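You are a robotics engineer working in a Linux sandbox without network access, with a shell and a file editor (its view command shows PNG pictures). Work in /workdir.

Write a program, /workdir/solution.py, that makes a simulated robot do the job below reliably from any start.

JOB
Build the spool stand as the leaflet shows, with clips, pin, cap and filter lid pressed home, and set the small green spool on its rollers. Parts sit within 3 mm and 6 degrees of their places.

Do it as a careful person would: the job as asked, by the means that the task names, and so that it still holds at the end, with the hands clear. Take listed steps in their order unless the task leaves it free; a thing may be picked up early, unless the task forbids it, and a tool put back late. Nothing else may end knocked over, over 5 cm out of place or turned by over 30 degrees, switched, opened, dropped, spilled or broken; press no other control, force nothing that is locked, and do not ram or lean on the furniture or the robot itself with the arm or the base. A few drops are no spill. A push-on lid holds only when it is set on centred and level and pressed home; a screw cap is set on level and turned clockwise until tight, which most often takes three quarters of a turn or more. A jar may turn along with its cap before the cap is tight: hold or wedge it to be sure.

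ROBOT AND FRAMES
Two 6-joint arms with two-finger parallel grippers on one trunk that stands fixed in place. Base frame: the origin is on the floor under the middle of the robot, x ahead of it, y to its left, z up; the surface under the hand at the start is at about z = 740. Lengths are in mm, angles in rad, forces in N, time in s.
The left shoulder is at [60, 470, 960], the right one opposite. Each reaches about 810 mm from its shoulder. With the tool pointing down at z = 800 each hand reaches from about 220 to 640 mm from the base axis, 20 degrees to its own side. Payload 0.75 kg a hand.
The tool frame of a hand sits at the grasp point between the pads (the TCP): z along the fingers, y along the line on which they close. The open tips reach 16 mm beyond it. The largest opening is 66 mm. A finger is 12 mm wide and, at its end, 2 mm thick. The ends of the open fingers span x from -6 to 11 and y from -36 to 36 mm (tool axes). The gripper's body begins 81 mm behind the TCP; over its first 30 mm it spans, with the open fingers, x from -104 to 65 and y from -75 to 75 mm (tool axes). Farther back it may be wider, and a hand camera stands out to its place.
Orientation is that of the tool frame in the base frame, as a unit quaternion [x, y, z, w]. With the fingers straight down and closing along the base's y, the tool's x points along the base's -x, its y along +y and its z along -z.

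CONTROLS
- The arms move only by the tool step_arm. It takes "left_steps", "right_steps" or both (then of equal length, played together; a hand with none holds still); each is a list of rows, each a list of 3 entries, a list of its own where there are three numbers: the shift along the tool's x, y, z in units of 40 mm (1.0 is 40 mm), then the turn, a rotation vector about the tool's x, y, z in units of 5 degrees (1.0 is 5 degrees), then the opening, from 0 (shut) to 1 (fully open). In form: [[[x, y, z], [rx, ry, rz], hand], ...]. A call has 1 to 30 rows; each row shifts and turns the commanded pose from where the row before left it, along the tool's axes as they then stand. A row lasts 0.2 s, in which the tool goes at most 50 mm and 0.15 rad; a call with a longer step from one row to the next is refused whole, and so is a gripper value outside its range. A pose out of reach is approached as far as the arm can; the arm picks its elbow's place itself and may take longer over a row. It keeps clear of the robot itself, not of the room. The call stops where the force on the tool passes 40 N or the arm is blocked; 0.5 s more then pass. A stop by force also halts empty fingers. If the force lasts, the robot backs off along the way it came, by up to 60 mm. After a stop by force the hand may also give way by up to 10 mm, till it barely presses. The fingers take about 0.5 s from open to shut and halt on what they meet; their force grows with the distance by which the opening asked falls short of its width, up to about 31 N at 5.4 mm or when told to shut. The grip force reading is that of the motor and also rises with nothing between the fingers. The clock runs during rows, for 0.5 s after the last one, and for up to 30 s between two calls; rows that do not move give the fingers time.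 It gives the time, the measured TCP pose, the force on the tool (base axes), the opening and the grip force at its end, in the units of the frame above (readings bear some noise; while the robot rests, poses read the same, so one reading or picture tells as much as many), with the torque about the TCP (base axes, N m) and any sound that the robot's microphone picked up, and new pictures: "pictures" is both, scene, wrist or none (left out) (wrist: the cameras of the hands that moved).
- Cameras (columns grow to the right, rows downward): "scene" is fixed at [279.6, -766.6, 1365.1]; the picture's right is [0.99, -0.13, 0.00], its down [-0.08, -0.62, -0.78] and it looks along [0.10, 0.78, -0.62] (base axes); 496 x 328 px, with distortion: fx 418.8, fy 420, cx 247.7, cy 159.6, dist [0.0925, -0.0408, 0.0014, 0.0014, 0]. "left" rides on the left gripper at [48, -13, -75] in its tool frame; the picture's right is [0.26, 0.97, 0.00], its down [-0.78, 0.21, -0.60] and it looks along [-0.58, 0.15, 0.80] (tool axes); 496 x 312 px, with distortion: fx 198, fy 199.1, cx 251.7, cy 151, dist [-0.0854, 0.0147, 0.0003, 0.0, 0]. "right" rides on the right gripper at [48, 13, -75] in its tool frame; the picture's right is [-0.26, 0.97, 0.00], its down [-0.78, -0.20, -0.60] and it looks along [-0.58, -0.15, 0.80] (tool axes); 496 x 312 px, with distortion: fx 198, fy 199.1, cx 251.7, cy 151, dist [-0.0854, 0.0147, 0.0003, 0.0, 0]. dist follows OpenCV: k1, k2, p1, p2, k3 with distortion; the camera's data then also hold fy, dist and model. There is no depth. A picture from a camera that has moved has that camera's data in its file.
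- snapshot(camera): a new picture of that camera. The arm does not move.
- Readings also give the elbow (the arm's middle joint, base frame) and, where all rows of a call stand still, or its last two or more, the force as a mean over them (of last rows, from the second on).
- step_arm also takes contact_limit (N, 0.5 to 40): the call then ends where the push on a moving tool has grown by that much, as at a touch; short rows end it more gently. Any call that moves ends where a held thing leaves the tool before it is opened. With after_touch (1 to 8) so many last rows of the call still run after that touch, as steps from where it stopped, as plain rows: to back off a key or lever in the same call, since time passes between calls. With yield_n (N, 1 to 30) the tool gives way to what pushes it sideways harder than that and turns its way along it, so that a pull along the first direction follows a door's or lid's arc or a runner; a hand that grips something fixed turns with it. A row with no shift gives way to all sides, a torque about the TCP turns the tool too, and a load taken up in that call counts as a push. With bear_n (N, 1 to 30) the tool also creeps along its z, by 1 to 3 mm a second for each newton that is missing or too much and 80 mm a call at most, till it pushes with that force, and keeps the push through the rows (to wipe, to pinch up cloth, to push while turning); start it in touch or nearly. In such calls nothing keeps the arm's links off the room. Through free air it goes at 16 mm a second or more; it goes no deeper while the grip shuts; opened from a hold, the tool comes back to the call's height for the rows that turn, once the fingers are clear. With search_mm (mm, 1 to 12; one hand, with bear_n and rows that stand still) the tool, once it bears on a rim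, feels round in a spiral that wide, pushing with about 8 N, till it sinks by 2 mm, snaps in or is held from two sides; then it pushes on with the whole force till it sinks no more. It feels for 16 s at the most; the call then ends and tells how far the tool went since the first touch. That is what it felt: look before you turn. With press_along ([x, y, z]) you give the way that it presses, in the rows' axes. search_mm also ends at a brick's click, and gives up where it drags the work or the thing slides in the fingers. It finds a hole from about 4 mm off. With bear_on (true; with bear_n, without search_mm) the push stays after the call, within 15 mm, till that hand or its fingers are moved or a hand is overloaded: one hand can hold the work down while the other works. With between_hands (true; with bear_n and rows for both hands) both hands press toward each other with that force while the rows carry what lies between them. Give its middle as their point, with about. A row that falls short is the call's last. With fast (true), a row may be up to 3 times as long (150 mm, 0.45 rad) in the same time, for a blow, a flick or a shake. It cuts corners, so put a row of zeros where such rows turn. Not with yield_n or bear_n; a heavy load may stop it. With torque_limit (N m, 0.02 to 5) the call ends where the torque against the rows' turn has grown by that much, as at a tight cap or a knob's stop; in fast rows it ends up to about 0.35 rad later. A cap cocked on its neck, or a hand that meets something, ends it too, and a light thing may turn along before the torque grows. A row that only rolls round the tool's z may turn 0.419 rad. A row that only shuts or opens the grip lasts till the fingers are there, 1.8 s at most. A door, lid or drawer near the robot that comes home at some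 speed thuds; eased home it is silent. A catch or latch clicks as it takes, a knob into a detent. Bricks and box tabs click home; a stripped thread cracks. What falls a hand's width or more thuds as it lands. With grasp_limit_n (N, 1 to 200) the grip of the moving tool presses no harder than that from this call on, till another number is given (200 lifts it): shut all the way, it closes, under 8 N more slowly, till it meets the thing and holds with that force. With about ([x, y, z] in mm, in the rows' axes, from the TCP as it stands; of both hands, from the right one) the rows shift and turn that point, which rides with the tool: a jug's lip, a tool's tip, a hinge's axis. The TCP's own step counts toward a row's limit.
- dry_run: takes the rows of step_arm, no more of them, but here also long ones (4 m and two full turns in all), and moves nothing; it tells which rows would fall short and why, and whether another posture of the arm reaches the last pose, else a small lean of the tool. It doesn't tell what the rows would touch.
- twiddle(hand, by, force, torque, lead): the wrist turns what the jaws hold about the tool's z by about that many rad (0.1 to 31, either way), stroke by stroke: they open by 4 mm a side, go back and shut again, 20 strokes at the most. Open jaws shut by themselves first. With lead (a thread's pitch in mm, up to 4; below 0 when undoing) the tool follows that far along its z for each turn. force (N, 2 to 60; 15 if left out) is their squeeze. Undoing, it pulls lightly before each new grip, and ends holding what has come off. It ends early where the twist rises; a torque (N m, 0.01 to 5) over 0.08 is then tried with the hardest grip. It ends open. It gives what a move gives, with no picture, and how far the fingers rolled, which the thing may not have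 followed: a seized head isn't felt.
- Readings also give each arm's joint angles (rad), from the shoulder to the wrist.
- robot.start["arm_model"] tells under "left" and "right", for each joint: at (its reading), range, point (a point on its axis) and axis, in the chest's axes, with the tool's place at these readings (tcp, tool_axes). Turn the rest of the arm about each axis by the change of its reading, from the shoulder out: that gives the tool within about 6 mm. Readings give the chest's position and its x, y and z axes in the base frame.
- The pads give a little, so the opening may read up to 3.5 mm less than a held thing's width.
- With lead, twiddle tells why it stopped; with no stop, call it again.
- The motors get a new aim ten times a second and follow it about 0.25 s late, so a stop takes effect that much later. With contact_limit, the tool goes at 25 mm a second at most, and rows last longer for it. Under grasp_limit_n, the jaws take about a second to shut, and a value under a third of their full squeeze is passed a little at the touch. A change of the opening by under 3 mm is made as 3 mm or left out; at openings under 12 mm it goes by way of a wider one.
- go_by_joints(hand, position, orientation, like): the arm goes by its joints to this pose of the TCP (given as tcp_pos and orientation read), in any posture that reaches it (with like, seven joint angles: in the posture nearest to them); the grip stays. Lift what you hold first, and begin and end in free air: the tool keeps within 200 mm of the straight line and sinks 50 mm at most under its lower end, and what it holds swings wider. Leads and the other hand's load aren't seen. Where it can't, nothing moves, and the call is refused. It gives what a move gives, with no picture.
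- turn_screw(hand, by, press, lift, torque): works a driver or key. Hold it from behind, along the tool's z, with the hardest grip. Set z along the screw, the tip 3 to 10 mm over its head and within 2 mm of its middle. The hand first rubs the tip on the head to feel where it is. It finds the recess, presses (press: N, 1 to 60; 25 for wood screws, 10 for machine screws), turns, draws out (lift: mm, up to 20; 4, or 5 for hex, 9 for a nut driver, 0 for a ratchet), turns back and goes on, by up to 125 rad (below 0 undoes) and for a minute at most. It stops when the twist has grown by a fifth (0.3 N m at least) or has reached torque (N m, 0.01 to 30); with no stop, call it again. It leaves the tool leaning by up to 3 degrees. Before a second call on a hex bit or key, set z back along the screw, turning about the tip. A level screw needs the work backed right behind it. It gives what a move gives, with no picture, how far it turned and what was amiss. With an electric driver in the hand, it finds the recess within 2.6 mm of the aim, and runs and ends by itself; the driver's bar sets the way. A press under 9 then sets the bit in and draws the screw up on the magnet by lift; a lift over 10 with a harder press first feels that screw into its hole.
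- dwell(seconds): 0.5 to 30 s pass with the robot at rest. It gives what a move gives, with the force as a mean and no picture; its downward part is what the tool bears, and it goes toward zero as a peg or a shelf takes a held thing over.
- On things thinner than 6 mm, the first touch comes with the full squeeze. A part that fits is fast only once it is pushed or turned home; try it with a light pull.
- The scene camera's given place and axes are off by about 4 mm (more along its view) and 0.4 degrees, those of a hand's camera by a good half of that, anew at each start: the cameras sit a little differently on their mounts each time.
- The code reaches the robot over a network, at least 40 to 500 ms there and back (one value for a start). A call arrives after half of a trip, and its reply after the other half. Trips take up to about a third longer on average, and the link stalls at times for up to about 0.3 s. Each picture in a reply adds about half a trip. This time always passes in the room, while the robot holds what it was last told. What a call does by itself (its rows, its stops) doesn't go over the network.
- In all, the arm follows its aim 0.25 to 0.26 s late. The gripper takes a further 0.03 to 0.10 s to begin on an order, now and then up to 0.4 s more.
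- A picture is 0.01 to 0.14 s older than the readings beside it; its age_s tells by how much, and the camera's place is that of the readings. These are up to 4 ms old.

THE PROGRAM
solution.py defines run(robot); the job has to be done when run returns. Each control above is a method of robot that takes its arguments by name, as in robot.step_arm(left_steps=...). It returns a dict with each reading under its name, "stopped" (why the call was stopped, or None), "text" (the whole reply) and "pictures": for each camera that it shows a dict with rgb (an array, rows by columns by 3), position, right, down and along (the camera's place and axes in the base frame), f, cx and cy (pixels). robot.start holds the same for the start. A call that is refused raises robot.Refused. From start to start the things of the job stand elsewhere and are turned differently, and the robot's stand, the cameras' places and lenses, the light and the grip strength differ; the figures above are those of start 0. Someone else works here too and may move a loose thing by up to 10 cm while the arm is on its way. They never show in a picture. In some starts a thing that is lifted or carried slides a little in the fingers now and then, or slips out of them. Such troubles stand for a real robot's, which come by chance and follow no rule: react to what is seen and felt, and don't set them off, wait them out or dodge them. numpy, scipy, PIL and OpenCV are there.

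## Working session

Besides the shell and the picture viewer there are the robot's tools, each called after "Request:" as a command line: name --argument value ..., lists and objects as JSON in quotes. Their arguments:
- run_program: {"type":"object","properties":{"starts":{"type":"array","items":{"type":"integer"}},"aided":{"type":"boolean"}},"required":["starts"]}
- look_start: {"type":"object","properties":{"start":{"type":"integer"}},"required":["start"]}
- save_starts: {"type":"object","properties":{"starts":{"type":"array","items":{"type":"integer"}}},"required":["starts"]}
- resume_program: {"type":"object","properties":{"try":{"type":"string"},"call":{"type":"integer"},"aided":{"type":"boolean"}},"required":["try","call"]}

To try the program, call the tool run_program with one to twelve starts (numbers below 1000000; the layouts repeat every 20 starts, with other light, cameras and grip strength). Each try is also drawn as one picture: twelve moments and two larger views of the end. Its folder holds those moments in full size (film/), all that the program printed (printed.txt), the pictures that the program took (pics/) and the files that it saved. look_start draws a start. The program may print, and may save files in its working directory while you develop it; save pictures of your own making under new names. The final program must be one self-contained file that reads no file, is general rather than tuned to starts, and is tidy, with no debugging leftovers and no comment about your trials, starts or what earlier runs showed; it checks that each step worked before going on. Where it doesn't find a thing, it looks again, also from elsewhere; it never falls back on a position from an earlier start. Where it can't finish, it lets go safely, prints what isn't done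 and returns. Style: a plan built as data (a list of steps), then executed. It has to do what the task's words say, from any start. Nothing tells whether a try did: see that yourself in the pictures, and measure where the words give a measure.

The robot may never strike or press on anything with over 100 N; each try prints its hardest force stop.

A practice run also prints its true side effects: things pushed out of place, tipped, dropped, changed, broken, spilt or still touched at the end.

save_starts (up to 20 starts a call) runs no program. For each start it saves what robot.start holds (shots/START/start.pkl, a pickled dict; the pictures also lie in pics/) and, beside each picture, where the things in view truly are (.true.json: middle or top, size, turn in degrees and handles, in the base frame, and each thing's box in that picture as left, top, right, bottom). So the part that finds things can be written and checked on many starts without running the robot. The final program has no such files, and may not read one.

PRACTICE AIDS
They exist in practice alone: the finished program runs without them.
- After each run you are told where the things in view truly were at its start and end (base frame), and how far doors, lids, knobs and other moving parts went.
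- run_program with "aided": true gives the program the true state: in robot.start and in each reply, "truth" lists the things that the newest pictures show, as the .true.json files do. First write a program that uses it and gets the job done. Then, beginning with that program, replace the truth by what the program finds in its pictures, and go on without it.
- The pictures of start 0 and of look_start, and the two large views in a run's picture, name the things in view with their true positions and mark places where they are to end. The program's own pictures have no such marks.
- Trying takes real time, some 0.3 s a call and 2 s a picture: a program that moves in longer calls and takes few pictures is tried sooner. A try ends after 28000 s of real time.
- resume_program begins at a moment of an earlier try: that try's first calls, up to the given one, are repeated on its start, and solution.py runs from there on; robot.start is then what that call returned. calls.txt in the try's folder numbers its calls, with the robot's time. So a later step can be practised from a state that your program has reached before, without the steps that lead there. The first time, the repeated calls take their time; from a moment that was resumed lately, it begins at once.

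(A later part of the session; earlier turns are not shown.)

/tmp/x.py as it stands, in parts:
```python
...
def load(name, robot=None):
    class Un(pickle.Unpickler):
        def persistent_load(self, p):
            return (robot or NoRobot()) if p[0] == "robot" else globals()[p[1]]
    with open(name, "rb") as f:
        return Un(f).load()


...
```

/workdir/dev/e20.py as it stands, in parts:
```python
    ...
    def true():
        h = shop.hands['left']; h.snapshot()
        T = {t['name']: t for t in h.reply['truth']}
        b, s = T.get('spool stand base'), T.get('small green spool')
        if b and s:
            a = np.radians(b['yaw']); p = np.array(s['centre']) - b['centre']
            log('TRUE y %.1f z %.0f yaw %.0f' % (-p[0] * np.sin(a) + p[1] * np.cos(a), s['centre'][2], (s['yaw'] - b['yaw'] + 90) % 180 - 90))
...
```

```bash
cd /workdir && cat src/d_shapes.py src/i_sight.py && cat tmp/x_spool.py && cat tmp/sp.py
```

```text
# ---------------------------------------------------------------- the parts

TABLE_Z, TRAY_Z, DECK_Z = 740.0, 744.0, 760.0
CRADLE_X, SLOT_Y, POT_X, PIN_X, NOTCH_X = -47.5, 34.0, 51.5, 100.5, 38.0
FINGER_TIP = np.array([[10.4, -0.1, 15.3], [0.4, -0.1, 15.3], [10.4, 1.7, 15.3], [0.4, 1.7, 15.3]])
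FINGER_WAIST = np.array([[23.5, 5.7, -44], [-21.1, 5.9, -44], [21.8, 28.6, -44], [-10, 20, -44]])
ROOT_PROFILE = (24, -43), (29, -47), (28.5, -52), (17.5, -72), (-3, -72), (-21, -55), (-20, -43)
FINGER_ROOT = np.array([[x, y, z] for x, z in ROOT_PROFILE for y in (8 + x / 7.5, 27.2)])


def rounded_plate(x, y, z, corner, **more):
    posts = [post(2 * corner, z, u * (x - corner), v * (y - corner), **more) for u in (1, -1) for v in (1, -1)]
    return [box(both(x), both(y - corner), z, **more), box(both(x - corner), both(y), z, **more)] + posts


def make_shapes():
    """Wheels have their origin on their axis, the base on its top face, the others in the middle of their foot."""
    hole = dict(cut=True, edges="top")
    neck = (FINGER_TIP + FINGER_WAIST) / 2
    fingers = {(name, side): Shape("black", [Hull(np.vstack(ends) * (1, side, 1))])
               for name, ends in (("tip", (FINGER_TIP, neck)), ("blade", (neck, FINGER_WAIST))) for side in (1, -1)}
    return {
        **fingers,
        "base": Shape("white", rounded_plate(122.5, 50, (-20, 0), 10.5, edges="top") + [
            box((CRADLE_X - 50, CRADLE_X + 50), (y - 4.2, y + 4.2), (-14, 0), **hole) for y in both(SLOT_Y)] + [
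            post(31, (-14, 0), POT_X, **hole), post(8.6, (-14, 0), PIN_X, **hole)]),
        "cheek": Shape("orange", [box(both(49.5), both(3.8), (0, 52))] + [
            box((x - 4.4, x + 4.4), both(3.8), (30.7, 52), cut=True) for x in both(NOTCH_X)]),
        "roller": Shape("purple", [shaft(22, both(25.5)), shaft(28, (25.5, 28.5)), shaft(28, (-28.5, -25.5)),
                                   shaft(8, both(40), colour="steel", edges="none")]),
        "clip": Shape("blue", [box(both(8.6), both(6.8), (12, 23.8)), box(both(4.2), both(3.6), (0, 12), edges="none"),
                               box(both(8.6), (4, 6.8), (10, 12)), box(both(8.6), (-6.8, -4), (10, 12))]),
        "pot": Shape("teal", [post(30, (0, 34)), post(24, (10, 34), **hole)]),
        "wad": Shape("yellow", [post(21.6, (0, 28)), post(18, (28, 30), edges="top")]),
        "lid": Shape("teal", [post(36, (0, 16))]),
        "pin": Shape("steel", [post(8, (0.5, 39.2)), post(7.4, (39.2, 40), colour="black", edges="top")]),
        "holder": Shape("steel", [box(both(7), both(7), (0, 12), colour="grey"), post(8, (0, 39.2)),
                                  box(both(4.9), both(4.9), (11, 12.05), colour="black", edges="top")]),
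        "pulley": Shape("red", [post(32, (0, 3.6)), post(26, (3.6, 10.4)), post(32, (10.4, 14)),
                                post(9, (0, 14), **hole)]),
        "cap": Shape("yellow", [post(16, (0, 14)), post(14.4, (14, 15), edges="top")]),
        "spool": Shape("green", [shaft(140, (19.5, 22.5), colour="black"), shaft(140, (-22.5, -19.5), colour="black"),
                                 shaft(128, both(19.5), edges="none")]),
    }


SHAPES = make_shapes()
SYMMETRY = {"base": 360, "cheek": 180, "roller": 180, "clip": 180, "spool": 180, "holder": 90}
# The attitudes, besides the upright one, in which a part that has fallen tends to lie.
TOPPLED = {"cheek": [spin(X, 90 * DEG)], "clip": [spin(axis, 90 * DEG) for axis in (X, Y)],
           "spool": [spin(X, angle * DEG) for angle in (90, 70)]}
# How a part comes to rest in its seat when one of its ends has missed it.
ASKEW = {"cheek": [shift(4 * end, 0, 7.3) @ spin(Y, -8.4 * end * DEG) for end in (1, -1)]}


# ---------------------------------------------------------------- seeing

RESTING = spread((25, 25, 0.3), (0.2, 0.2, 10))
FALLEN = spread((25, 25, 7), (3, 3, 10))
SHOVED = spread((25, 25, 0), (0, 0, 10))
PINCH = np.array([5.4, 0.0, 7.0])
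SLIPS = [(0.8, 0.3, 0), *[(1, 0.5, way * swing) for swing in (10, 20, 32, 45) for way in (1, -1)],
         (4, 0.5, 0), (10, 6, 0)]
LEANS = [np.array([np.cos(a), np.sin(a), 0]) * lean * DEG for lean in (10, 20) for a in np.arange(10) * 36 * DEG]
LEAST_AGREEMENT = {"base": 0.8, "holder": 0.6, "pin": 0.6}
LEAST_MERIT = {"holder": 0.3}
FARTHEST_MOVE, GREATEST_SURPRISE = 160.0, 45.0
WORK_ZONE = np.array([[230, -620], [680, 680]])


class Sight:
    """Finds things in the hands' pictures, and refines their poses together with the arms' calibration."""

    def __init__(self, belief, hands):
        self.belief, self.vacated, self.fallen = belief, [], set()
        self.fingers = [finger for hand in hands for finger in hand.fingers]
        self.worth = 0  # dev

    @property
    def bodies(self):
        return [member for member in self.belief.members if isinstance(member, Body) and member.kind]

    def of_kind(self, kind):
        return [body for body in self.bodies if body.kind == kind]

    def placed(self, hand, first):
        """All shapes in the camera's frame, that of the given body first."""
        to_camera = inverse(hand.camera.pose)
        others = [body for body in self.bodies + self.fingers if body is not first]
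        return [(body.shape, to_camera @ body.pose) for body in [first] + others]

    @staticmethod
    def mask_fingers(hand, parts=(FINGER_ROOT,)):
        hand.view.hidden[:] = 0
        for tip in hand.fingers[:2]:
            for points in parts:
                corners = carry(inverse(hand.camera.value) @ tip.value, points * (1, tip.kind[1], 1))
                hand.view.hide(corners[ConvexHull(points).simplices], 2)

    def mask_whole_fingers(self, hand):
        self.mask_fingers(hand, (FINGER_ROOT, np.vstack([FINGER_TIP, FINGER_WAIST])))

    def solve(self, hand, sightings, rounds, scale):
        """Gauss-Newton steps on what the picture shows; returns the information about all estimates."""
        for _ in range(rounds):
            matrix, pull = self.prior.copy(), -self.prior @ self.moved
            for body, edges in sightings:
                miss, slopes = edges.misses(hand.view, inverse(hand.camera.pose) @ body.pose)
                weight = edges.strength / (1 + (miss / scale) ** 2) / max(0.6, scale) ** 2
                slopes = np.c_[slopes, edges.outward]
                H, g = slopes.T @ (slopes * weight[:, None]), slopes.T @ (weight * miss)
                bloom = H[:6, 6] / (H[6, 6] + 0.35 ** -2)
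                A = self.belief.slopes(hand.camera, body)
                matrix += A.T @ (H[:6, :6] - np.outer(bloom, H[6, :6])) @ A
                pull += A.T @ (g[:6] - bloom * g[6])
            step = np.linalg.solve(matrix, pull)
            self.belief.correct(step)
            self.moved += step
        return matrix

    def fit(self, hand, patches, reach):
        """Pulls bodies onto their patches and then onto their edges; returns how well the worst one agrees."""
        self.prior, self.moved = np.linalg.inv(self.belief.cov), np.zeros(len(self.belief.cov))
        sightings = [(body, Edges(np.tile(patch.point, (2, 1)), np.eye(2), np.zeros(2), strength=np.full(2, 8.0),
                                  found=np.tile(patch.pixel, (2, 1)))) for body, patch in patches.items() if patch]
        matrix = self.solve(hand, sightings, 3, 6.0)
        for reach in [*np.geomspace(reach, 2, 1 + round(1.5 * np.log2(reach / 2))), 2]:
            sightings = []
            for body in patches:
                placed = self.placed(hand, body)
                sightings.append((body, visible_edges(hand.view, placed, 0)))
                if len(sightings[-1][1].points) < 8:
                    return 0.0
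                sightings[-1][1].search(hand.view, placed[0][1], reach)
            matrix = self.solve(hand, sightings, 3, 0.22 * reach)
        cov = np.linalg.inv(matrix)
        self.belief.cov = (cov + cov.T) / 2
        if self.moved @ self.prior @ self.moved > GREATEST_SURPRISE:
            return 0.0
        return min(edges.agreement(hand.view, inverse(hand.camera.pose) @ body.pose) for body, edges in sightings)

    def blur(self, hand, body):
        """How uncertain the place of a body in the picture is, in pixels."""
        middle = carry(inverse(hand.camera.pose) @ body.pose, body.shape.middle)
        slopes = np.c_[np.eye(3), -skew(middle)] @ self.belief.slopes(hand.camera, body)
        across = (np.eye(3) - np.outer(unit(middle), unit(middle))) @ slopes
        return np.sqrt(np.trace(across @ self.belief.cov @ across.T)) * hand.view.focal[0] / max(middle[2], 30)

    def calibrate_camera(self, hand):
        """Places the camera on the hand by the tips of the empty fingers; tells whether they showed clearly."""
        self.mask_fingers(hand)
        saved = self.belief.save()
        patches = {tip: match_patch(hand.view, self.placed(hand, tip), 0, 16) for tip in hand.fingers[:2]}
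        if all(patches.values()) and self.fit(hand, patches, 5) > 0.75:
            return True
        self.belief.restore(saved)
        return False

    def track(self, hand, body, drift=None, recalibrate=False):
        """Refines a body by the newest picture; tells whether it was seen.

        Where that explains the picture better, the body may have drifted, or the arm's calibration be wrong.
        """
        doubts = [{}] + [{body: drift}] * (drift is not None)
        if recalibrate:
            doubts.append({hand.offsets: OFFSET_SIGMA, **{b: SHOVED / 3 for b in self.bodies if b.carrier is None}})
        return self.best_fit(hand, body, [(body.value, doubt) for doubt in doubts])

    def track_load(self, hand, body):
        """Tracks a held part, which may have slid or swung between the pads."""
        guesses = [(body.value, {})]
        for slide, aside, swing in SLIPS:
            T = shift(*PINCH) @ spin(Y, swing * DEG) @ shift(*-PINCH) @ body.value
            swung = np.r_[np.cross(Y, T[:3, 3] - PINCH), Y] * 5 * DEG
            sunk = np.r_[hand.pose[2, :3] * (slide, 0, slide), 0, 0, 0]
            guesses.append((T, {body: np.vstack([np.diag(spread((aside, 0.1, aside), 0.3)), swung, sunk])}))
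        return self.best_fit(hand, body, guesses)

    def track_seated(self, hand, body, seat, play):
        """Tracks a part that has been left in its seat, where it may also stand higher than believed, or lean."""
        likely = [(body.value, {body: play}), (shift(z=5) @ body.value, {body: play}),
                  (body.value, {body: spread(3, 5)})]
        likely += [(seat @ T, {body: spread((3, 1, 0.7), 1.5)}) for T in ASKEW.get(body.kind, ())]
        leaning = [(nudge(seat, np.r_[10 * Z, lean]), {body: play}) for lean in LEANS]
        return self.best_fit(hand, body, likely) or self.best_fit(hand, body, leaning)

    def best_fit(self, hand, body, guesses):
        """Fits a body from each guess (pose and doubts) in turn; a later one has to agree clearly better."""
        self.worth = 0  # dev
        if hand.view is None:
            return False
        self.mask_fingers(hand)
        saved = best = self.belief.save()
        needed, expected = LEAST_AGREEMENT.get(body.kind, 0.5), self.edge_count(hand, body)
        for body.value, doubts in guesses:
            for member, sigma in doubts.items():
                self.belief.doubt(member, sigma)
            agreement = self.follow(hand, body) * min(1.0, 1.2 * self.edge_count(hand, body) / expected)
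            if agreement > needed:
                best, needed = self.belief.save(), agreement + 0.08
                self.worth = agreement  # dev
                if hand.offsets in doubts: log('recalibrated %.2f' % agreement)  # dev
            self.belief.restore(saved)
            if needed > 0.95:
                break
        self.belief.restore(best)
        body.sightings += best is not saved
        return best is not saved

    def edge_count(self, hand, body):
        return 1 + len(visible_edges(hand.view, self.placed(hand, body), 0).points)

    def follow(self, hand, body):
        """Fits a body from where it is believed to be; the base's edges count even where shade hides its colour."""
        blur = self.blur(hand, body)
        patch = match_patch(hand.view, self.placed(hand, body), 0, min(3 * blur + 4, 60))
        if patch.overlap > 0.3 and patch.area > 25:
            return self.fit(hand, {body: patch if blur > 2.5 else None}, np.clip(2 * blur + 2, 3, patch.reach))
        return self.fit(hand, {body: None}, min(2 * blur + 3, 10)) if body.kind == "base" and patch else 0.0

    def missing(self, hand, body):
        """Whether the picture plainly shows that a body is not where it is believed to be."""
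        if hand.view is None:
            return False
        self.mask_whole_fingers(hand)
        patch = match_patch(hand.view, self.placed(hand, body), 0, min(3 * self.blur(hand, body) + 4, 30))
        return patch.area > 60 and patch.share > 0.6 and patch.overlap < 0.25

    def crowded(self, body):
        """Whether a body stands where another one is, or a supposed holder where the tray has held another part."""
        taken = [(other.position, 28 if body.kind == "holder" else 14) for other in self.bodies
                 if other is not body and other.carrier is not body] + self.vacated * (body.kind == "holder")
        return any(np.linalg.norm((place - body.position)[:2]) < radius for place, radius in taken)

    def blobs(self, hand, kind):
        """Middle, area and some rays of each blob in the picture that has this kind's colour; steel shows by shade."""
        self.mask_whole_fingers(hand)
        colour = SHAPES[kind].colour.replace("steel", "black")
        mask = np.uint8((hand.view.labels == COLOUR[colour]) & (hand.view.hidden == 0))
        _, blobs, stats, middles = cv2.connectedComponentsWithStats(
            cv2.morphologyEx(mask, cv2.MORPH_OPEN, np.ones((2 if colour == "black" else 3,) * 2)))
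        for blob in 1 + np.argsort(-stats[1:, 4])[:30]:
            area = stats[blob, 4]
            yield middles[blob], area, hand.view.rays(np.argwhere(blobs == blob)[::1 + area // 100, ::-1])

    def discover(self, hand, kinds):
        """Takes in the things of these kinds, all of one colour, that show in the picture and are not known yet."""
        for pixel, area, rays in self.blobs(hand, kinds[0]):
            to_camera = inverse(hand.camera.pose)
            _, _, owner, colour = cast([(body.shape, to_camera @ body.pose) for body in self.bodies], rays)
            explained = colour == COLOUR[SHAPES[kinds[0]].colour] if self.fallen & set(kinds) else owner >= 0
            if explained.mean() < 0.3:
                self.locate(hand, [Body(kind, np.eye(4)) for kind in kinds], pixel, area)

    def relocate(self, hand, body):
        """Seeks a body all over the picture; tells whether it was found."""
        return any(self.locate(hand, [body], pixel, area) for pixel, area, _ in self.blobs(hand, body.kind))

    def locate(self, hand, bodies, pixel, area):
        """Places whichever of the bodies best explains a blob; tells whether any of them does."""
        saved = best = self.belief.save()
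        most, before = LEAST_MERIT.get(bodies[0].kind, 0.5), bodies[0].position
        for body in bodies:
            fallen = body.kind in self.fallen
            for body.value, patch in [guess for attitude in [np.eye(4)] + TOPPLED.get(body.kind, []) * fallen
                                      for guess in self.guesses(hand, body, attitude, pixel, area)]:
                self.belief.reset(body, FALLEN if fallen else RESTING)
                agreement = self.fit(hand, {body: patch}, patch.reach)
                patch = match_patch(hand.view, self.placed(hand, body), 0, 1)
                if (agreement > LEAST_AGREEMENT.get(body.kind, 0.5) and agreement * patch.overlap > most
                        and patch.share > 0.5 and not self.crowded(body)
                        and not (body.sightings and np.linalg.norm(body.position - before) > FARTHEST_MOVE)):
                    most, best = agreement * patch.overlap, self.belief.save()
                    found = body.kind, body.position, '%.2f %.2f' % (agreement, patch.overlap)  # dev
                self.belief.restore(saved)
        self.belief.restore(best)
        if best is not saved: log('found', *found)  # dev
        return best is not saved

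    def guesses(self, hand, body, attitude, pixel, area):
        """The likeliest poses in which a body, resting in this attitude, could make a blob of colour."""
        kind, shape, view, camera = body.kind, body.shape, hand.view, hand.camera.pose
        height = (TABLE_Z if kind == "base" else TRAY_Z) - carry(attitude, shape.corners)[:, 2].min()
        bulk = carry(attitude, shape.solids[0].at[2, 3] * Z)
        ray = camera[:3, :3] @ view.rays(pixel)
        distance = (height + bulk[2] - camera[2, 3]) / min(ray[2], -1e-3)
        x, y, _ = camera[:3, 3] + ray * distance
        radius = shape.radius * view.focal[0] / distance
        in_zone = (WORK_ZONE[0] < (x, y)).all() and ((x, y) < WORK_ZONE[1]).all()
        if not (in_zone and 0.03 < area / radius ** 2 < 8 and distance < (600 if kind == "base" else 380)):
            return []
        if kind == "holder":
            ring = pixel + 1.1 * radius * np.array([[np.cos(a), np.sin(a)] for a in np.arange(40) * 9 * DEG])
            disc = view.read(view.labels, pixel + np.linspace(0, 1.1, 12)[:, None, None] * (ring - pixel))
            if (np.mean(view.shows(ring) & (view.read(view.labels, ring) == COLOUR["grey"])) < 0.7
                    or np.mean(disc > COLOUR["wood"]) > 0.02):
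                return []
        guesses = []
        for yaw in range(0, 360 if tilt(attitude) else SYMMETRY.get(kind, 1), 30 if kind == "clip" else 15):
            body.value = flat(x, y, height, yaw * DEG) @ shift(*-bulk[:2]) @ attitude
            guesses.append((body.value, match_patch(view, self.placed(hand, body), 0, 4 + 0.5 * radius)))
        guesses.sort(key=lambda guess: -guess[1].overlap)
        return [guess for guess in guesses[:4 if kind == "base" or tilt(attitude) else 2] if guess[1].overlap > 0.3]




RNG = np.random.default_rng()
_after, _check, _goal = Fitting.look_after, Fitting.check, Fitting.goal
PLAN[:] = [s for s in PLAN if s.part is not WAD]


def goal(self, height, along=0.0, slant=0.0):
    if self.part is SPOOL:
        if not hasattr(self, 'off'): self.off = RNG.uniform(-1.8, 1.8) * (self.attempt == 2)
        return shift(*self.shop.base.pose[:3, 1] * self.off) @ _goal(self, height, along, slant)
    return _goal(self, height, along, slant)


def look_after(self):
    hand = self.hand
    if self.part is not SPOOL: return _after(self)
    self.body.value = inverse(self.shop.base.pose) @ self.place()
    log('RELEASED', '%.1f' % self.off); shot(self.shop, hand, 'view0', True)
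    here = hand.pose
    saved = self.belief.save()
    hand.grip = FULL_OPENING
    for k, (back, up) in enumerate(((30, 40), (60, 10), (90, 10), (120, -10))):
        T = raised(here, up) @ shift(back, -hand.camera.value[1, 3])
        if T[0, 3] > 195 and within_reach(hand.side, T):
            hand.go(T, speed=100, look=True)
            log('VIEW', k + 1, T[:3, 3], fmt(gap(T, hand.pose)), notes(hand)); shot(self.shop, hand, 'view%d' % (k + 1), True)
    hand.go(raised(here, 20), here, speed=100, look=True)
    _after(self)


def check(self):
    if self.part is SPOOL and self.attempt < 3:
        raise Trouble('again')
    _check(self)


Fitting.look_after, Fitting.check, Fitting.goal = look_after, check, goal
ATTEMPTS = 4
import sys,glob,pickle,re,numpy as np
out=[]
for tag in sys.argv[1:]:
  for d in sorted(glob.glob(f'runs/{tag}_start*')):
    try: R=pickle.load(open(d+'/replies.pkl','rb'))
    except Exception as e: continue
    last={}
    for it in R[1:]:
        r=it[3]
        if r.get('pictures') and r.get('truth'):
            t=r['truth']; t=t if isinstance(t,list) else t.get('things',t)
            names=[x['name'] for x in t]
            if 'small green spool' in names and 'spool stand base' in names:
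                last=(it[0],t,r)
    if not last: continue
    c,t,r=last
    b=[x for x in t if x['name']=='spool stand base'][0]; s=[x for x in t if x['name']=='small green spool'][0]
    key='yaw'
    a=np.radians(b[key]); dd=np.array(s['centre'])-b['centre']
    p=np.array([dd[0]*np.cos(a)+dd[1]*np.sin(a),-dd[0]*np.sin(a)+dd[1]*np.cos(a)])
    side=list(r['pictures'])[0]; cam=np.array(r['pictures'][side]['position'])-b['centre']
    cp=np.array([cam[0]*np.cos(a)+cam[1]*np.sin(a)+47.5,-cam[0]*np.sin(a)+cam[1]*np.cos(a),cam[2]])
    L=[l for l in open(d+'/printed.txt') if ' left ' in l][-1].strip()
    print(d[5:],c,'x %.1f y %.1f z %.1f yaw %.1f'%(p[0]+47.5,p[1],dd[2],(s[key]-b[key]+90)%180-90),side,cp.round(0),L)
    out.append(p[1])
print(np.mean(out),np.std(out),len(out))
```

```bash
cd /workdir && cat src/l_shop.py src/z_main.py src/h_hand.py
```

```text
# ---------------------------------------------------------------- the workshop

FAMILIES = (("cheek",), ("roller",), ("spool",), ("clip",), ("pot", "lid"), ("wad", "cap"), ("pulley",), ("holder",))
OTHER = {"left": "right", "right": "left"}
CRUISE_Z, ABOVE_ALL_Z = 950.0, 912.0
COMFORT_REACH, ELBOW_ROOM, TRUNK_X = 585.0, 185.0, 210.0
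NUDGED = spread((4, 4, 0), (0, 0, 4))
STRAYED = spread((4, 4, 2), (0.5, 0.5, 4))
BASE_HOLDS = [((POT_X, 32.3 * side, -11), yaw, 50.0) for side in (1, -1) for yaw in (0, np.pi)] + [
    ((94.2, 0, -11), yaw, 66.0) for yaw in both(np.pi / 2)]


class Trouble(Exception):
    """Something went wrong that a fresh attempt may mend."""


def lattice(*extents):
    return np.stack(np.meshgrid(*[np.linspace(a, b, 2 + int((b - a) / 14)) for a, b in extents]), -1).reshape(-1, 3)


GRIPPER_BODY = np.vstack([lattice((-17, 17), (-75, 75), (-100, -81)), lattice((20, 65), (-24, 24), (-90, -68)),
                          lattice((-104, 25), (-28, 28), (-140, -103))])
FINGER_SKIN = np.vstack([FINGER_TIP + t * (FINGER_WAIST - FINGER_TIP) for t in np.linspace(0, 1, 9)] + [FINGER_ROOT])


def hand_points(opening):
    return np.vstack([GRIPPER_BODY] + [(FINGER_SKIN + (0, opening / 2, 0)) * (1, side, 1) for side in (1, -1)])


def overhang(T):
    """How far the gripper reaches past the work, toward the leaflet that leans back behind it."""
    return max(0.0, (carry(T, GRIPPER_BODY) @ (1, 0, -0.3)).max() + 0.3 * TABLE_Z - 590)


def raised(T, height):
    return shift(z=height) @ T


def drawn_back(T, distance):
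    return T @ shift(z=-distance)


def lifted(side, T, height):
    """The pose at this height above another, drawn in toward the shoulder if it would be out of reach."""
    T = raised(T, max(0.0, height - T[2, 3]))
    wrist = T[:3, 3] - HAND_LENGTH * T[:3, 2] - shoulder(side)
    level = np.sqrt(max(594.0 ** 2 - wrist[2] ** 2, 0.0))
    return shift(*(wrist[:2] * min(0.0, level / np.linalg.norm(wrist[:2]) - 1))) @ T


def bearing(side, point):
    away = point - shoulder(side)
    return np.arctan2(away[1], away[0])


def viewpoint(hand, target, height, swing, least_lean=-10):
    """A tool pose whose camera looks at a point from this height, swung aside from the shoulder's line of sight."""
    for lean in np.arange(least_lean, 41, 5) * DEG:
        camera = downward(bearing(hand.side, target) + swing, lean) @ hand.camera.value
        camera[:3, 3] = target + camera[:3, 2] * height / camera[2, 2]
        if within_reach(hand.side, camera @ inverse(hand.camera.value)):
            return camera @ inverse(hand.camera.value)
    return None


def lean_needed(side, places, point, yaws):
    """The least lean (degrees) that brings a point of the base within reach, leaning along one of these yaws."""
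    away = spots(places, np.array([point]))[:, 0] - shoulder(side)[:2]
    far = np.linalg.norm(away, axis=1)
    along = far if yaws is None else np.max(
        [away[:, 0] * np.cos(places[:, 2] + yaw) + away[:, 1] * np.sin(places[:, 2] + yaw) for yaw in yaws], 0)
    room = COMFORT_REACH ** 2 - far ** 2 + along ** 2
    needed = np.where(room > 0, along - np.sqrt(np.abs(room)), HAND_LENGTH)
    return np.arcsin(np.clip(needed / HAND_LENGTH, 0, 1)) / DEG


def awkwardness(places):
    along, square = (0, np.pi), np.arange(4) * np.pi / 2
    leans = np.array([lean_needed("left", places, (CRADLE_X, y), along) for y in both(SLOT_Y)]
                     + [lean_needed("left", places, (CRADLE_X + x, 0), None) for x in both(NOTCH_X)]
                     + [lean_needed("right", places, (CRADLE_X + x, y), square)
                        for x in both(NOTCH_X) for y in both(SLOT_Y)]
                     + [lean_needed("right", places, (x, 0), None) for x in (POT_X, PIN_X)])
    return leans.max(0) + 0.4 * leans.mean(0)


class Shop:
    """The two hands and what they know of the table."""

    def __init__(self, robot):
        self.belief, self.ground = Belief(), Ground()
        self.hands = {side: Hand(robot, side, self.belief) for side in OTHER}
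        self.sight = Sight(self.belief, self.hands.values())
        self.base, self.base_found = Body("base", flat(420, 0, DECK_Z)), False
        self.working, self.laid_out, self.seats = None, None, {}
        for hand in self.hands.values():
            self.sight.calibrate_camera(hand)

    def use(self, side):
        """The hand of this side, once the other one is out of its way."""
        if self.working != side:
            self.park(self.hands[OTHER[side]])
            self.working = side
        return self.hands[side]

    def park(self, hand):
        self.travel(hand, shift(330, 0.8 * shoulder(hand.side)[1], 1000) @ downward(0), CRUISE_Z)

    def loose(self, *kinds):
        """The parts of these kinds that are not built in yet, those that were seen most often first."""
        bodies = [body for body in self.sight.bodies if body.kind in kinds and body not in self.seats]
        return sorted(bodies, key=lambda body: -body.sightings)

    def loads(self, hand):
        return [body for body in self.sight.bodies if body.carrier is hand]

    def travel(self, hand, goal, height, look=False):
        """Goes up, across and down to a pose, at this height or as much higher as the things in the way need."""
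        for height in height + np.arange(8) * 20:
            ways = [lifted(hand.side, hand.pose, height), lifted(hand.side, goal, height)]
            if min(self.clearance(hand, T, hand.grip) for T in hand.path(*ways, 130.0)) > 22:
                break
        if hand.adrift:
            hand.go(ways.pop(0), speed=200.0, free=False)
            hand.resync()
        return hand.go(*ways, goal, speed=200.0, look=look)

    def clearance(self, hand, T, opening, ignored=None):
        """How near the hand and its load come to any known thing in this pose."""
        loads = [body for body in self.loads(hand) if body is not ignored]
        points = carry(T, np.vstack([hand_points(opening)] + [
            carry(load.value, lattice(*zip(load.shape.low, load.shape.high))) for load in loads]))
        near = [body for body in self.sight.bodies if body not in loads + [ignored]
                and np.linalg.norm(body.position - T[:3, 3]) < 170 + body.shape.radius]
        return min([solid.distance(carry(inverse(body.pose), points)).min()
                    for body in near for solid in body.shape.solids if not solid.cut] + [50.0])

    def look_at(self, hand, target, height, swing):
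        """Takes a picture of a point of the table, from above the spool's height if that might stand anywhere."""
        lowest = TABLE_Z if self.sight.of_kind("spool") else ABOVE_ALL_Z
        self.use(hand.side)
        for height in height + np.arange(6) * 20:
            T = viewpoint(hand, np.array([*target, TRAY_Z]), height, swing * DEG)
            if T is not None and T[2, 3] > lowest and self.clearance(hand, T, hand.grip) > 25:
                return self.travel(hand, T, min(T[2, 3], CRUISE_Z), look=True)
        return False

    def watch(self, hand):
        """Has the other hand look at the base and this hand's load, and withdraw; tells whether it saw the base."""
        other, target = self.hands[OTHER[hand.side]], np.r_[hand.position[:2], DECK_Z + 40]
        arm, along = KDTree(arm_points(hand.side, hand.pose)), heading(self.base.pose) - bearing(other.side, target)
        swings = sorted(np.arange(-75, 76, 15) * DEG, key=lambda swing: abs(wrap(swing - along, np.pi)))
        views = (viewpoint(other, target, height, swing, 15) for swing in swings for height in (180, 210))
        for T in filter(np.any, views):
            points = arm_points(other.side, T)
            if arm.query(points)[0].min() > ELBOW_ROOM and points[-6:, 0].min() > TRUNK_X and not overhang(T):
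                other.grip = FULL_OPENING
                self.travel(other, T, T[2, 3], look=True)
                seen = self.sight.track(other, self.base, SHOVED) or self.sight.relocate(other, self.base)
                log('watch', seen, '%.0f %.2f' % (wrap(heading(T) - heading(self.base.pose), np.pi) / DEG, self.sight.worth), notes(other)); shot(self, other, 'watch', True)  # dev
                if seen:
                    self.see_closely(other, self.loads(hand))
                self.park(other)
                return seen
        log('nowatch')  # dev
        return False

    def see_closely(self, hand, loads):
        """Pins the base down by the parts on it, whose edges are crisper than its own, and then the given loads."""
        self.belief.doubt(self.base, NUDGED / 2)
        for load in loads:
            self.belief.doubt(load, spread(0.3, 0.3))
        for body in [*self.seats, *loads]:
            self.sight.track(hand, body)

    def take_stock(self, hand):
        """Brings what is known of the loose things up to date with the hand's picture."""
        if self.base_found:
            self.sight.track(hand, self.base, SHOVED, recalibrate=True)
        else:
            self.base_found = self.sight.relocate(hand, self.base)
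        for body in self.sight.bodies:
            if body.carrier is None and body is not self.base and np.linalg.norm(body.position - hand.position) < 330:
                drift = SHOVED if body.kind == "spool" else STRAYED
                if not self.sight.track(hand, body, drift) and self.sight.missing(hand, body):
                    self.forget(body)
        for family in FAMILIES:
            self.discover(hand, family)
        self.sight.mask_whole_fingers(hand)
        self.ground.add(hand, self.base if self.base_found else None)
        shot(self, hand, 'stock')  # dev

    def discover(self, hand, family):
        """Takes in new parts of one colour. Where one kind seems too many, its look-alikes are told apart afresh."""
        for kind in family if len(family) > 1 else ():
            for body in self.loose(kind) if len(self.sight.of_kind(kind)) > KIT[kind] else ():
                self.forget(body)
        built = Counter(body.kind for body in self.seats)
        kinds = [kind for kind in family if built[kind] < max(KIT[kind], 1)]
        if kinds:
            self.sight.discover(hand, kinds)

    def forget(self, body):
        log('forget', body.kind, body.position)  # dev
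        self.belief.drop(body)
        self.seats.pop(body, None)

    def knows(self, count, kinds):
        """Whether so many loose parts are known; one that may have fallen anyhow needs a second sighting."""
        return count <= sum(body.sightings > 0 or body.kind not in self.sight.fallen for body in self.loose(*kinds))

    def review(self, hand, place):
        """Has a fresh look at what is around a place."""
        if self.look_at(hand, place, 220, 0):
            self.take_stock(hand)

    def look_around(self, side, views, until=lambda: False):
        """Looks from one viewpoint after another, unless what is sought is known."""
        sign = 1 if side == "left" else -1
        for x, y, height, swing in views:
            if not until() and self.look_at(self.hands[side], (x, sign * y), height, sign * swing):
                self.take_stock(self.hands[side])

    def search(self, side, near, found):
        """Looks for something with this hand, around a place first, and then with the other hand."""
        for side in (side, OTHER[side]):
            x, y = near[0], near[1] * (1 if side == "left" else -1)
            views = sorted(SURVEY + SEARCH, key=lambda view: np.hypot(view[0] - x, view[1] - y))
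            self.look_around(side, [(x, y, 220, swing) for swing in (40, -40, 0) if y > -120] + views, found)
        return found()

    def find_base(self, side):
        if not self.search(side, self.base.position, lambda: self.base_found):
            raise Trouble("the base is nowhere to be seen")

    def see_base(self, hand):
        """Tracks the base in the newest picture, or else from farther off; tells whether that picture served."""
        if self.sight.track(hand, self.base, SHOVED):
            return True
        log('base unseen %.2f' % self.sight.worth); shot(self, hand, 'nobase', True)  # dev
        if not (self.loads(hand) and self.watch(hand)):
            self.base_found = False
            self.find_base(OTHER[hand.side] if self.loads(hand) else hand.side)
        return False

    def place_of_base(self):
        return np.r_[self.base.position[:2], heading(self.base.pose)]

    def best_base_hold(self, route):
        """The hand and hold that take the base farthest along its route."""
        options = []
        for side in self.hands:
            for point, yaw, opening in BASE_HOLDS:
                outer = np.array([point[:2]]) + unit(np.array([point[0] - POT_X, point[1]])) * (opening / 2 + 4)
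                room = self.ground.room_at(spots(route, outer))[:, 0]
                for lean in np.arange(-20, 31, 10) * DEG:
                    grip, count = hold(point, yaw, lean), 0
                    tools = [flat(x, y, DECK_Z, turn) @ grip for x, y, turn in route]
                    if not within_reach(side, raised(tools[0], 50)) or room[0] < 3:
                        continue
                    while (count < len(route) and within_reach(side, tools[count]) and room[count] > 1 and
                           abs(joints_for(side, tools[count])[5] - joints_for(side, tools[max(count - 1, 0)])[5]) < 1):
                        count += 1
                    options.append((count - 0.1 * abs(lean) / DEG, count, side, grip, opening))
        return max(options, key=lambda option: option[0], default=(0, 0, None, None, 0))[1:]

    def position_base(self):
        """Slides the base over the bare table to where both hands reach all its seats with ease."""
        worthwhile = 4
        for _ in range(8):
            self.find_base("right")
            self.ground.draw()
            route = self.ground.route(self.place_of_base(), awkwardness)
            now, then = awkwardness(route[[0, -1]])
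            count, side, grip, opening = self.best_base_hold(route)
            log('route', len(route), route[0] * (1, 1, 1 / DEG), route[-1] * (1, 1, 1 / DEG), '%.0f -> %.0f' % (now, then), count, side)  # dev
            if now < then + worthwhile or count < 2:
                return
            hand = self.use(side)
            if self.grasp_base(hand, grip, opening):
                try:
                    self.drag_base(hand, route[:count])
                finally:
                    hand.set_grip(opening)
                hand.go(raised(hand.pose, 60), look=True, free=False)
                if self.see_base(hand):
                    self.take_stock(hand)
                worthwhile += 2

    def grasp_base(self, hand, grip, opening):
        """Grips the base between its pot hole and its rim, unless it has been moved meanwhile."""
        hand.grip, expected = opening, self.base.pose
        self.travel(hand, raised(expected @ grip, 50), 880.0, look=True)
        for _ in range(4):
            if not self.see_base(hand) or np.abs(gap(expected, self.base.pose) / NUDGED.clip(1e-2)).max() > 3:
                return False
            above = raised(self.base.pose @ grip, 22)
            if (np.abs(gap(hand.pose, above)[:3]) < (1.5, 1.5, 4)).all():
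                break
            hand.settle(above, (1.5, 1.5, 4), look=True)
        hand.go(self.base.pose @ grip, speed=60, free=False)
        log('base down', fmt(gap(hand.pose, self.base.pose @ grip)))  # dev
        if gap(self.base.pose @ grip, hand.pose)[2] < 5:
            hand.set_grip(0)
            if hand.opening > 25:
                return True
            hand.set_grip(opening)
        hand.go(raised(hand.pose, 40), free=False)
        return False

    def drag_base(self, hand, route):
        self.belief.doubt(self.base, spread((1.5, 1.5, 0), (0, 0, 1)))
        grip = inverse(self.base.pose) @ hand.pose
        tools = [flat(x, y, DECK_Z, turn) @ grip for x, y, turn in route]
        moving, lead = hand.go(*tools, speed=60, free=False), np.zeros(6)
        for _ in range(3):
            behind = gap(hand.pose, tools[-1]) * (1, 1, 0, 0, 0, 1)
            if moving and np.linalg.norm(behind[:2]) > 4:
                lead += 0.8 * behind
                moving = hand.go(nudge(tools[-1], lead), speed=40, free=False)
                log('slid', fmt(gap(hand.pose, tools[-1])), hand.force)  # dev
        T = hand.pose @ inverse(grip)
        log('slid', fmt(gap(T, flat(*route[-1, :2], DECK_Z, route[-1, 2]))), hand.force, notes(hand))  # dev
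        self.base.value = flat(T[0, 3], T[1, 3], DECK_Z, heading(T))
        self.belief.doubt(self.base, spread((6, 6, 0), (0, 0, 4)))
        hand.go(hand.pose, free=False)


# ---------------------------------------------------------------- the job

ATTEMPTS = 8


def carry_out(shop, step, needed):
    """Does one step of the plan, in several attempts if need be."""
    part, near = step.part, np.array([400.0, 0.6 * shoulder(step.part.side)[1]])
    for attempt in range(1, ATTEMPTS + 1):
        fitting = Fitting(shop, step, attempt)
        try:
            shop.find_base(part.side)
            shop.search(part.side, near, partial(shop.knows, needed, part.kinds))
            candidates = shop.loose(*part.kinds)[:needed]
            if not candidates:
                raise Trouble("the part is nowhere to be seen")
            ready = [body for body in candidates if body.upright or not part.flat_grips or body is shop.laid_out]
            if not ready:
                fitting = LayingOut(shop, step, attempt)
                fitting.run(candidates)
                fitting, ready = Fitting(shop, step, attempt), [shop.laid_out]
            return fitting.run(ready)
        except Trouble as trouble:
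            print(f"{step.name}, attempt {attempt}: {trouble}")
            if fitting.body is None or attempt == ATTEMPTS:
                raise
            near = fitting.body.position[:2]
            shop.review(fitting.hand, near)


def due(shop, undone):
    """The steps for the leaflet's next kind of part, the seat farthest from the shoulder first."""
    return sorted((step for step in undone if step.part is undone[0].part),
                  key=lambda step: -np.linalg.norm(carry(shop.base.pose, step.place) - shoulder(step.part.side)))


def run(robot):
    robot = Tap(robot)  # dev
    shop, undone = Shop(robot), list(PLAN)
    try:
        for side in ("right", "left"):
            shop.look_around(side, SURVEY)
        log(' '.join('%s%s' % (b.kind, b.position[:2]) for b in shop.sight.bodies))  # dev
        shop.position_base()
        while undone:
            dump(shop, 'ck%03d.pkl' % robot.calls)  # dev
            steps = due(shop, undone)
            carry_out(shop, steps[0], len(steps))
            undone.remove(steps[0])
    except (Trouble, robot.Refused) as trouble:
        print(f"Giving up: {trouble}. Not done: {', '.join(step.name for step in undone)}.")
    else:
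        print("The spool stand is built and the spool is on its rollers.")
    for hand in shop.hands.values():
        with suppress(robot.Refused):
            shop.park(hand)
    finish(shop)  # dev
# ---------------------------------------------------------------- hands

FULL_OPENING = 66.0
OFFSET_SIGMA = np.array([0.8, 0.8, 0.8, 2.5, 2.5, 3.0]) * DEG
SLACK_SIGMA = np.array([0.6, 0.8, 0.8, 2.5, 2.5, 2.5]) * 1e-3
DRAG = np.array([[0, -16, -4, 0, -2, -2], [4, 12.5, 6.5, 0, 0, 3]]).T * 1e-3
STIFFNESS = np.array([70, 280, 280, 33, 110, 15]) * 1e3
DRAG_NOISE = np.array([1.0, 2.0, 3.0, 3.0, 4.0, 3.0]) * 1e-3


class Hand:
    """One arm: its readings, its estimated true pose, and moves that allow for the joints' friction."""
    carrier = None

    def __init__(self, robot, side, belief):
        self.robot, self.side, self.belief = robot, side, belief
        self.offsets, self.slack = Angles(np.zeros(6)), Angles(np.zeros(6))
        belief.reset(self.offsets, OFFSET_SIGMA)
        belief.reset(self.slack, SLACK_SIGMA)
        self.joints, self.mount, self.cast_colour = None, None, None
        self.fingers = [Body((name, side), np.eye(4), self) for name in ("tip", "blade") for side in (1, -1)]
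        self.snapped = self.lost = False
        self.take(robot.start)
        self.command, self.grip, self.adrift = self.reading, FULL_OPENING, True
        self.drag, self.drag_cov = DRAG.copy(), np.tile(np.diag([4e-3, 1e-3]) ** 2, (6, 1, 1))
        self.mount = inverse(self.reading) @ self.view.reported
        self.cast_colour = self.view.cast_colour
        self.camera = Body(None, self.mount, self)
        belief.reset(self.camera, spread(3.0, 0.35))

    @property
    def pose(self):
        return tool_pose(self.side, self.joints + self.offsets.value + self.slack.value)

    @property
    def position(self):
        return self.pose[:3, 3]

    def held_up(self, goal):
        """Whether the tool bears on something above this pose."""
        return self.force[2] > 7 and self.position[2] > goal[2, 3] + 1

    def twists(self):
        twists = joint_twists(self.side, self.joints + self.offsets.value)
        return [(self.offsets, twists), (self.slack, twists)]

    def take(self, reply):
        """Takes in the readings and the picture of a reply."""
        self.reply = reply  # dev
        self.view, self.text = None, reply.get("text", "")
        self.snapped |= "snap" in self.text.partition("heard:")[2].partition("\n")[0]
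        self.lost |= "left the tool" in self.text
        self.opening = reply[self.side + "_opening"]
        self.force = np.array(reply.get(self.side + "_mean force", reply[self.side + "_contact_force"]))
        for finger in self.fingers:
            finger.value = shift(y=finger.kind[1] * self.opening / 2)
        turn = Rotation.from_quat(reply[self.side + "_orientation"]).as_matrix()
        if self.side in (reply.get("pictures") or {}):
            self.view = View(reply["pictures"][self.side], self.cast_colour)
            if self.mount is not None:
                turn = (self.view.reported @ inverse(self.mount))[:3, :3]
        self.reading = pose(reply[self.side + "_tcp_pos"], turn)
        before, self.joints = self.joints, joints_for(self.side, self.reading)
        if before is not None:
            kept = np.exp(-np.linalg.norm(self.joints - before) / 0.25)
            self.slack.value = self.slack.value * kept
            self.belief.fade(self.slack, kept)
            self.belief.doubt(self.slack, SLACK_SIGMA * np.sqrt(1 - kept ** 2))
        return reply

    def aim(self, goal):
        """The joint readings at which the tool truly has this pose."""
        return joints_for(self.side, goal) - self.offsets.value - self.slack.value

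    def send(self, commands, look=False, **options):
        """Plays commanded poses as rows, one pose each."""
        for first in range(0, len(commands), 30):
            rows, played = [], [self.command] + commands[first:first + 30]
            for last, command in zip(played, played[1:]):
                step = inverse(last) @ command
                rows.append([list(step[:3, 3] / 40), list(rotvec(step) / DEG / 5), self.grip / FULL_OPENING])
            pictures = {"pictures": "wrist"} if look and first + 30 >= len(commands) else {}
            reply = self.take(self.robot.step_arm(**{self.side + "_steps": rows}, **pictures, **options))
            self.command = played[-1]
            if reply["stopped"] or "out of reach" in reply["text"]:
                self.command = min((nudge(a, gap(a, b) * t) for a, b in zip(played, played[1:])
                                    for t in np.linspace(0, 1, 21)),
                                   key=lambda T: np.linalg.norm(T[:3, 3] - self.reading[:3, 3]))
                if "measured one" in reply["text"]:
                    self.command = self.resting_command()
                self.drag_cov[:, 0, 0] += 5e-3 ** 2
                self.adrift = True
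                return False
        return True

    def resting_command(self, swing=0.0):
        """The command under which the arm, on its way down, would come to rest where it is; the first joint may lag."""
        return tool_pose(self.side, self.joints + self.drag[:, 0] + np.r_[swing, 0.7 * self.drag[1:3, 1], 0, 0, 0])

    def path(self, start, goal, speed):
        """Poses that take the wrist straight to a goal, rolling the way round that it allows."""
        a, b = joints_for(self.side, start), joints_for(self.side, goal)
        roll = (b[0] - a[0]) - (b[5] - a[5]) - (b[3] * np.cos(b[4]) - a[3] * np.cos(a[4]))
        roll += wrap(heading(goal) - heading(start) - roll)
        start, goal = start @ shift(z=-HAND_LENGTH), goal @ shift(z=-HAND_LENGTH)
        step = gap(start, pose(goal[:3, 3], (spin(Z, -roll) @ goal)[:3, :3]))
        count = int(max(np.linalg.norm(step[:3]), 300 * np.hypot(roll, np.linalg.norm(step[3:]))) / (0.2 * speed)) + 1
        return [nudge(nudge(start, step * t), np.r_[0, 0, 0, 0, 0, roll * t]) @ shift(z=HAND_LENGTH)
                for t in np.arange(1, count + 1) / count]

    def go(self, *goals, speed=150.0, look=False, free=True, push=0.0):
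        """Moves through true tool poses, leading each joint by as much as its friction holds it back."""
        start, joints, commands, way = self.pose, self.joints, [], np.zeros(6)
        give = np.r_[-Z, np.cross(self.position, -Z)] @ joint_twists(self.side, joints) * push / STIFFNESS
        for goal in goals:
            for T in self.path(start, goal, speed):
                aim = self.aim(T)
                way, joints = np.clip(0.5 * way + (aim - joints) / 1e-3, -1, 1), aim
                way[0] /= 1 + min(4, ((aim[0] - self.joints[0]) / 0.03) ** 2)
                commands += self.bridge(commands[-1] if commands else self.command,
                                        tool_pose(self.side, aim + give + self.drag[:, 0] + way * self.drag[:, 1]))
            start = goal
        before = self.joints
        arrived = self.send(commands + commands[-1:], look)
        if arrived and free and not push and not self.held_up(goals[-1]):
            self.learn_drag(way, np.abs(self.joints - before).max())
        return arrived

    @staticmethod
    def bridge(last, command):
        """The command, in as many rows as its distance from the last one asks for."""
        step = gap(last, command)
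        count = int(max(np.linalg.norm(step[:3]) / 48, np.linalg.norm(step[3:]) / 0.145)) + 1
        return [nudge(last, step * (k + 1) / count) for k in range(count)]

    def learn_drag(self, way, travel):
        """Updates each joint's sag and friction from how far it came to rest behind its command."""
        behind = joints_for(self.side, self.command) - self.joints
        for drag, cov, lag, sign, noise in zip(self.drag, self.drag_cov, behind, way, DRAG_NOISE):
            cov += np.diag([(0.015 * travel) ** 2 + (0.6 * noise) ** 2, (0.001 * travel) ** 2])
            slope = np.array([1.0, sign])
            gain = cov @ slope / (slope @ cov @ slope + noise ** 2)
            drag += gain * (lag - slope @ drag)
            cov -= np.outer(gain, slope @ cov)

    def settle(self, goal, within, tries=4, look=False):
        """Goes to a pose and corrects until the readings put the tool near enough to it."""
        for _ in range(tries):
            self.go(goal, speed=80.0)
            if (np.abs(gap(self.pose, goal)[:3]) < within).all() or self.held_up(goal):
                break
        if look:
            self.snapshot()

    def feel_round(self, width):
        """Bears lightly down and spirals; tells whether the load sank in. The force then shows the command's lead."""
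        self.send([self.command] * 2, bear_n=3, search_mm=width, press_along=list(-self.pose[2, :3]))
        sank = "it sank" in self.text
        self.send([self.command] * 6)
        twist = np.cross(self.position - shoulder(self.side), self.force)[2]
        self.command, self.adrift = self.resting_command(-twist / STIFFNESS[0]), True
        return sank

    def slacken(self):
        """Stops pushing and barely holds the load for a moment, so that it can swing between the pads."""
        self.go(self.pose, free=False)
        for squeeze in (1, 200):
            self.send([self.command] * 5, grasp_limit_n=squeeze)

    def resync(self):
        """In free air: makes the robot's commanded pose a known one again."""
        if not self.adrift:
            return
        with suppress(self.robot.Refused):
            self.take(self.robot.go_by_joints(hand=self.side, position=list(self.command[:3, 3]),
                                              orientation=list(Rotation.from_matrix(self.command[:3, :3]).as_quat())))
            self.adrift = False

    def snapshot(self):
        self.send([self.command], look=True)

    def set_grip(self, opening, look=False):
        """Moves the fingers, with no lead left on the joints, so that the arm does not creep meanwhile."""
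        self.grip = float(np.clip(opening, 0, FULL_OPENING))
        if not opening:
            self.snapped = self.lost = False
        for _ in range(2):
            still = tool_pose(self.side, self.joints + self.drag[:, 0])
            if self.send(self.bridge(self.command, still) + [still] * 2, look):
                break
```

```bash
cd /workdir && cat tmp/spl.py && python3 - <<'E'
import json,glob
f=sorted(glob.glob('shots/*/pics/*scene*.true.json')+glob.glob('shots/*/*scene*.true.json'))[0]
t=json.load(open(f)); t=t if isinstance(t,list) else t.get('things',t)
for x in t:
    if 'spool' in x['name'] or 'roller' in x['name']: print(x)
E
cat src/g_belief.py
```

```text
import sys,glob,pickle,os,re
os.environ['OMP_NUM_THREADS']=os.environ['OPENBLAS_NUM_THREADS']='1'
exec(''.join(open(f).read() for f in sorted(glob.glob('/workdir/src/[a-y]*.py'))+['/workdir/dev/harness.py','/workdir/src/z_main.py']))
cv2.setNumThreads(1)
def sp(d=140,a=19.5,b=22.5,w=128): return Shape("green", [shaft(d, (a, b), colour="black"), shaft(d, (-b, -a), colour="black"), shaft(w, both(a), edges="none")])
V=[eval('dict(%s)'%a) for a in sys.argv[1:]]
def job(f):
    shop=load(f);TAPS[:]=[NoRobot()];hand=shop.hands[shop.working]
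    body=[b for b in shop.sight.bodies if b.kind=='spool'][0];v0=body.value;saved=shop.belief.save();out=[]
    s=1 if hand.side=='left' else -1
    def rep(v):
        a=v[:3,1]*np.sign(v[1,1]);return s*v[1,3],s*a[0]/DEG,s*a[2]/DEG,v[0,3]-v0[0,3],v[2,3]-v0[2,3]
    out.append((*rep(v0),hand.opening/10))
    for k in V:
        SHAPES['spool']=sp(**k)
        shop.belief.reset(body,spread(2,1.5))
        ok=shop.sight.track(hand,body)
        out.append((*rep(body.value),shop.sight.worth) if ok else [np.nan]*6);shop.belief.restore(saved)
    return np.array(out)
from multiprocessing import Pool
fs=sorted(glob.glob('/workdir/runs/083*/v*_spool_load.pkl')+glob.glob('/workdir/runs/074*/v*_spool_load.pkl'))
A=np.array(Pool(2).map(job,fs))
np.set_printoptions(precision=2)
print(len(A),'y, yaw, roll(+ = y axis tips toward +z), dx, dz, worth')
for i,k in enumerate(['was']+V): print(np.nanmean(A[:,i],0),np.nanstd(A[:,i],0),k)
{'name': 'spool stand base', 'centre': [432.0, 56.0, 750.0], 'size': [245.0, 100.0, 20.0], 'yaw': 91.0, 'tilt': 0, 'foot_top_z': [740.0, 760.0], 'box': [239, 112, 295, 179]}
{'name': 'spool roller', 'centre': [399.0, 308.0, 758.0], 'size': [28.0, 28.0, 80.0], 'yaw': -84.0, 'tilt': 90, 'foot_top_z': [743.0, 773.0], 'box': [226, 85, 253, 97]}
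{'name': 'spool roller', 'centre': [405.0, 253.0, 758.0], 'size': [28.0, 28.0, 80.0], 'yaw': -84.0, 'tilt': 90, 'foot_top_z': [743.0, 773.0], 'box': [230, 95, 251, 106]}
{'name': 'small green spool', 'centre': [519.0, 357.0, 814.0], 'size': [140.0, 45.0, 140.0], 'yaw': -84.0, 'tilt': 1, 'foot_top_z': [742.0, 886.0], 'box': [265, 38, 294, 88]}
# ---------------------------------------------------------------- estimates


def spread(shift_mm, turn_degrees):
    """Standard deviations of a pose."""
    return np.r_[np.broadcast_to(shift_mm, 3), np.broadcast_to(turn_degrees, 3) * DEG]


class Belief:
    """One joint Gaussian over the errors of all estimates, six numbers each."""

    def __init__(self):
        self.members, self.cov = [], np.zeros((0, 0))

    def slot(self, member):
        start = 6 * self.members.index(member)
        return slice(start, start + 6)

    def reset(self, member, sigma):
        """Forgets what was known of a member, or takes it in."""
        if member not in self.members:
            self.members.append(member)
            self.cov = np.pad(self.cov, (0, 6))
        self.fade(member, 0.0)
        self.doubt(member, sigma)

    def fade(self, member, kept):
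        self.cov[self.slot(member)] *= kept
        self.cov[:, self.slot(member)] *= kept

    def doubt(self, member, sigma):
        """Adds uncertainty, given as standard deviations or as rows of independent shifts and turns."""
        rows = np.diag(sigma) if np.ndim(sigma) == 1 else sigma
        self.cov[self.slot(member), self.slot(member)] += rows.T @ rows

    def drop(self, member):
        kept = np.delete(np.arange(len(self.cov)), self.slot(member))
        self.cov = self.cov[np.ix_(kept, kept)]
        self.members.remove(member)

    def hand_over(self, body, carrier):
        """From now on the body moves with another carrier."""
        twists, T = self.twists(body), body.pose
        body.carrier, body.value = carrier, T if carrier is None else inverse(carrier.pose) @ T
        change = np.eye(len(self.cov))
        change[self.slot(body)] = np.linalg.solve(body.twists()[0][1], twists - self.twists(carrier))
        self.cov = change @ self.cov @ change.T

    def correct(self, step):
        for member, part in zip(self.members, step.reshape(-1, 6)):
            member.correct(part)

    def save(self):
        return list(self.members), self.cov.copy(), [member.value for member in self.members]

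    def restore(self, saved):
        self.members, self.cov = list(saved[0]), saved[1].copy()
        for member, value in zip(self.members, saved[2]):
            member.value = value

    def twists(self, thing):
        """The twist of a body or hand in the base frame by each of the estimated numbers."""
        twists = np.zeros((6, len(self.cov)))
        while thing is not None:
            for member, part in thing.twists():
                if member in self.members:
                    twists[:, self.slot(member)] += part
            thing = thing.carrier
        return twists

    def slopes(self, camera, body):
        """The twist of a body in a camera's frame by each of the estimated numbers."""
        return adjoint(inverse(camera.pose)) @ (self.twists(body) - self.twists(camera))


def adjoint(T):
    """Takes twists (shift of the origin, turn) out of the frame that T places."""
    return np.block([[T[:3, :3], skew(T[:3, 3]) @ T[:3, :3]], [np.zeros((3, 3)), T[:3, :3]]])


@dataclass(eq=False)
class Angles:
    """What has to be added to an arm's joint readings."""
    value: np.ndarray

    def correct(self, step):
        self.value = self.value + step


@dataclass(eq=False)
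class Body:
    """A thing with its pose in the frame of what carries it: a hand, another body, or None for the room."""
    kind: object
    value: np.ndarray
    carrier: object = None
    sightings: int = 0

    @property
    def pose(self):
        return self.value if self.carrier is None else self.carrier.pose @ self.value

    @property
    def position(self):
        return self.pose[:3, 3]

    @property
    def upright(self):
        return tilt(self.pose) < 45 * DEG

    @property
    def shape(self):
        return SHAPES[self.kind]

    def correct(self, step):
        self.value = nudge(self.value, step)

    def twists(self):
        return [(self, adjoint(self.pose @ pose(turn=self.value[:3, :3].T)))]
```

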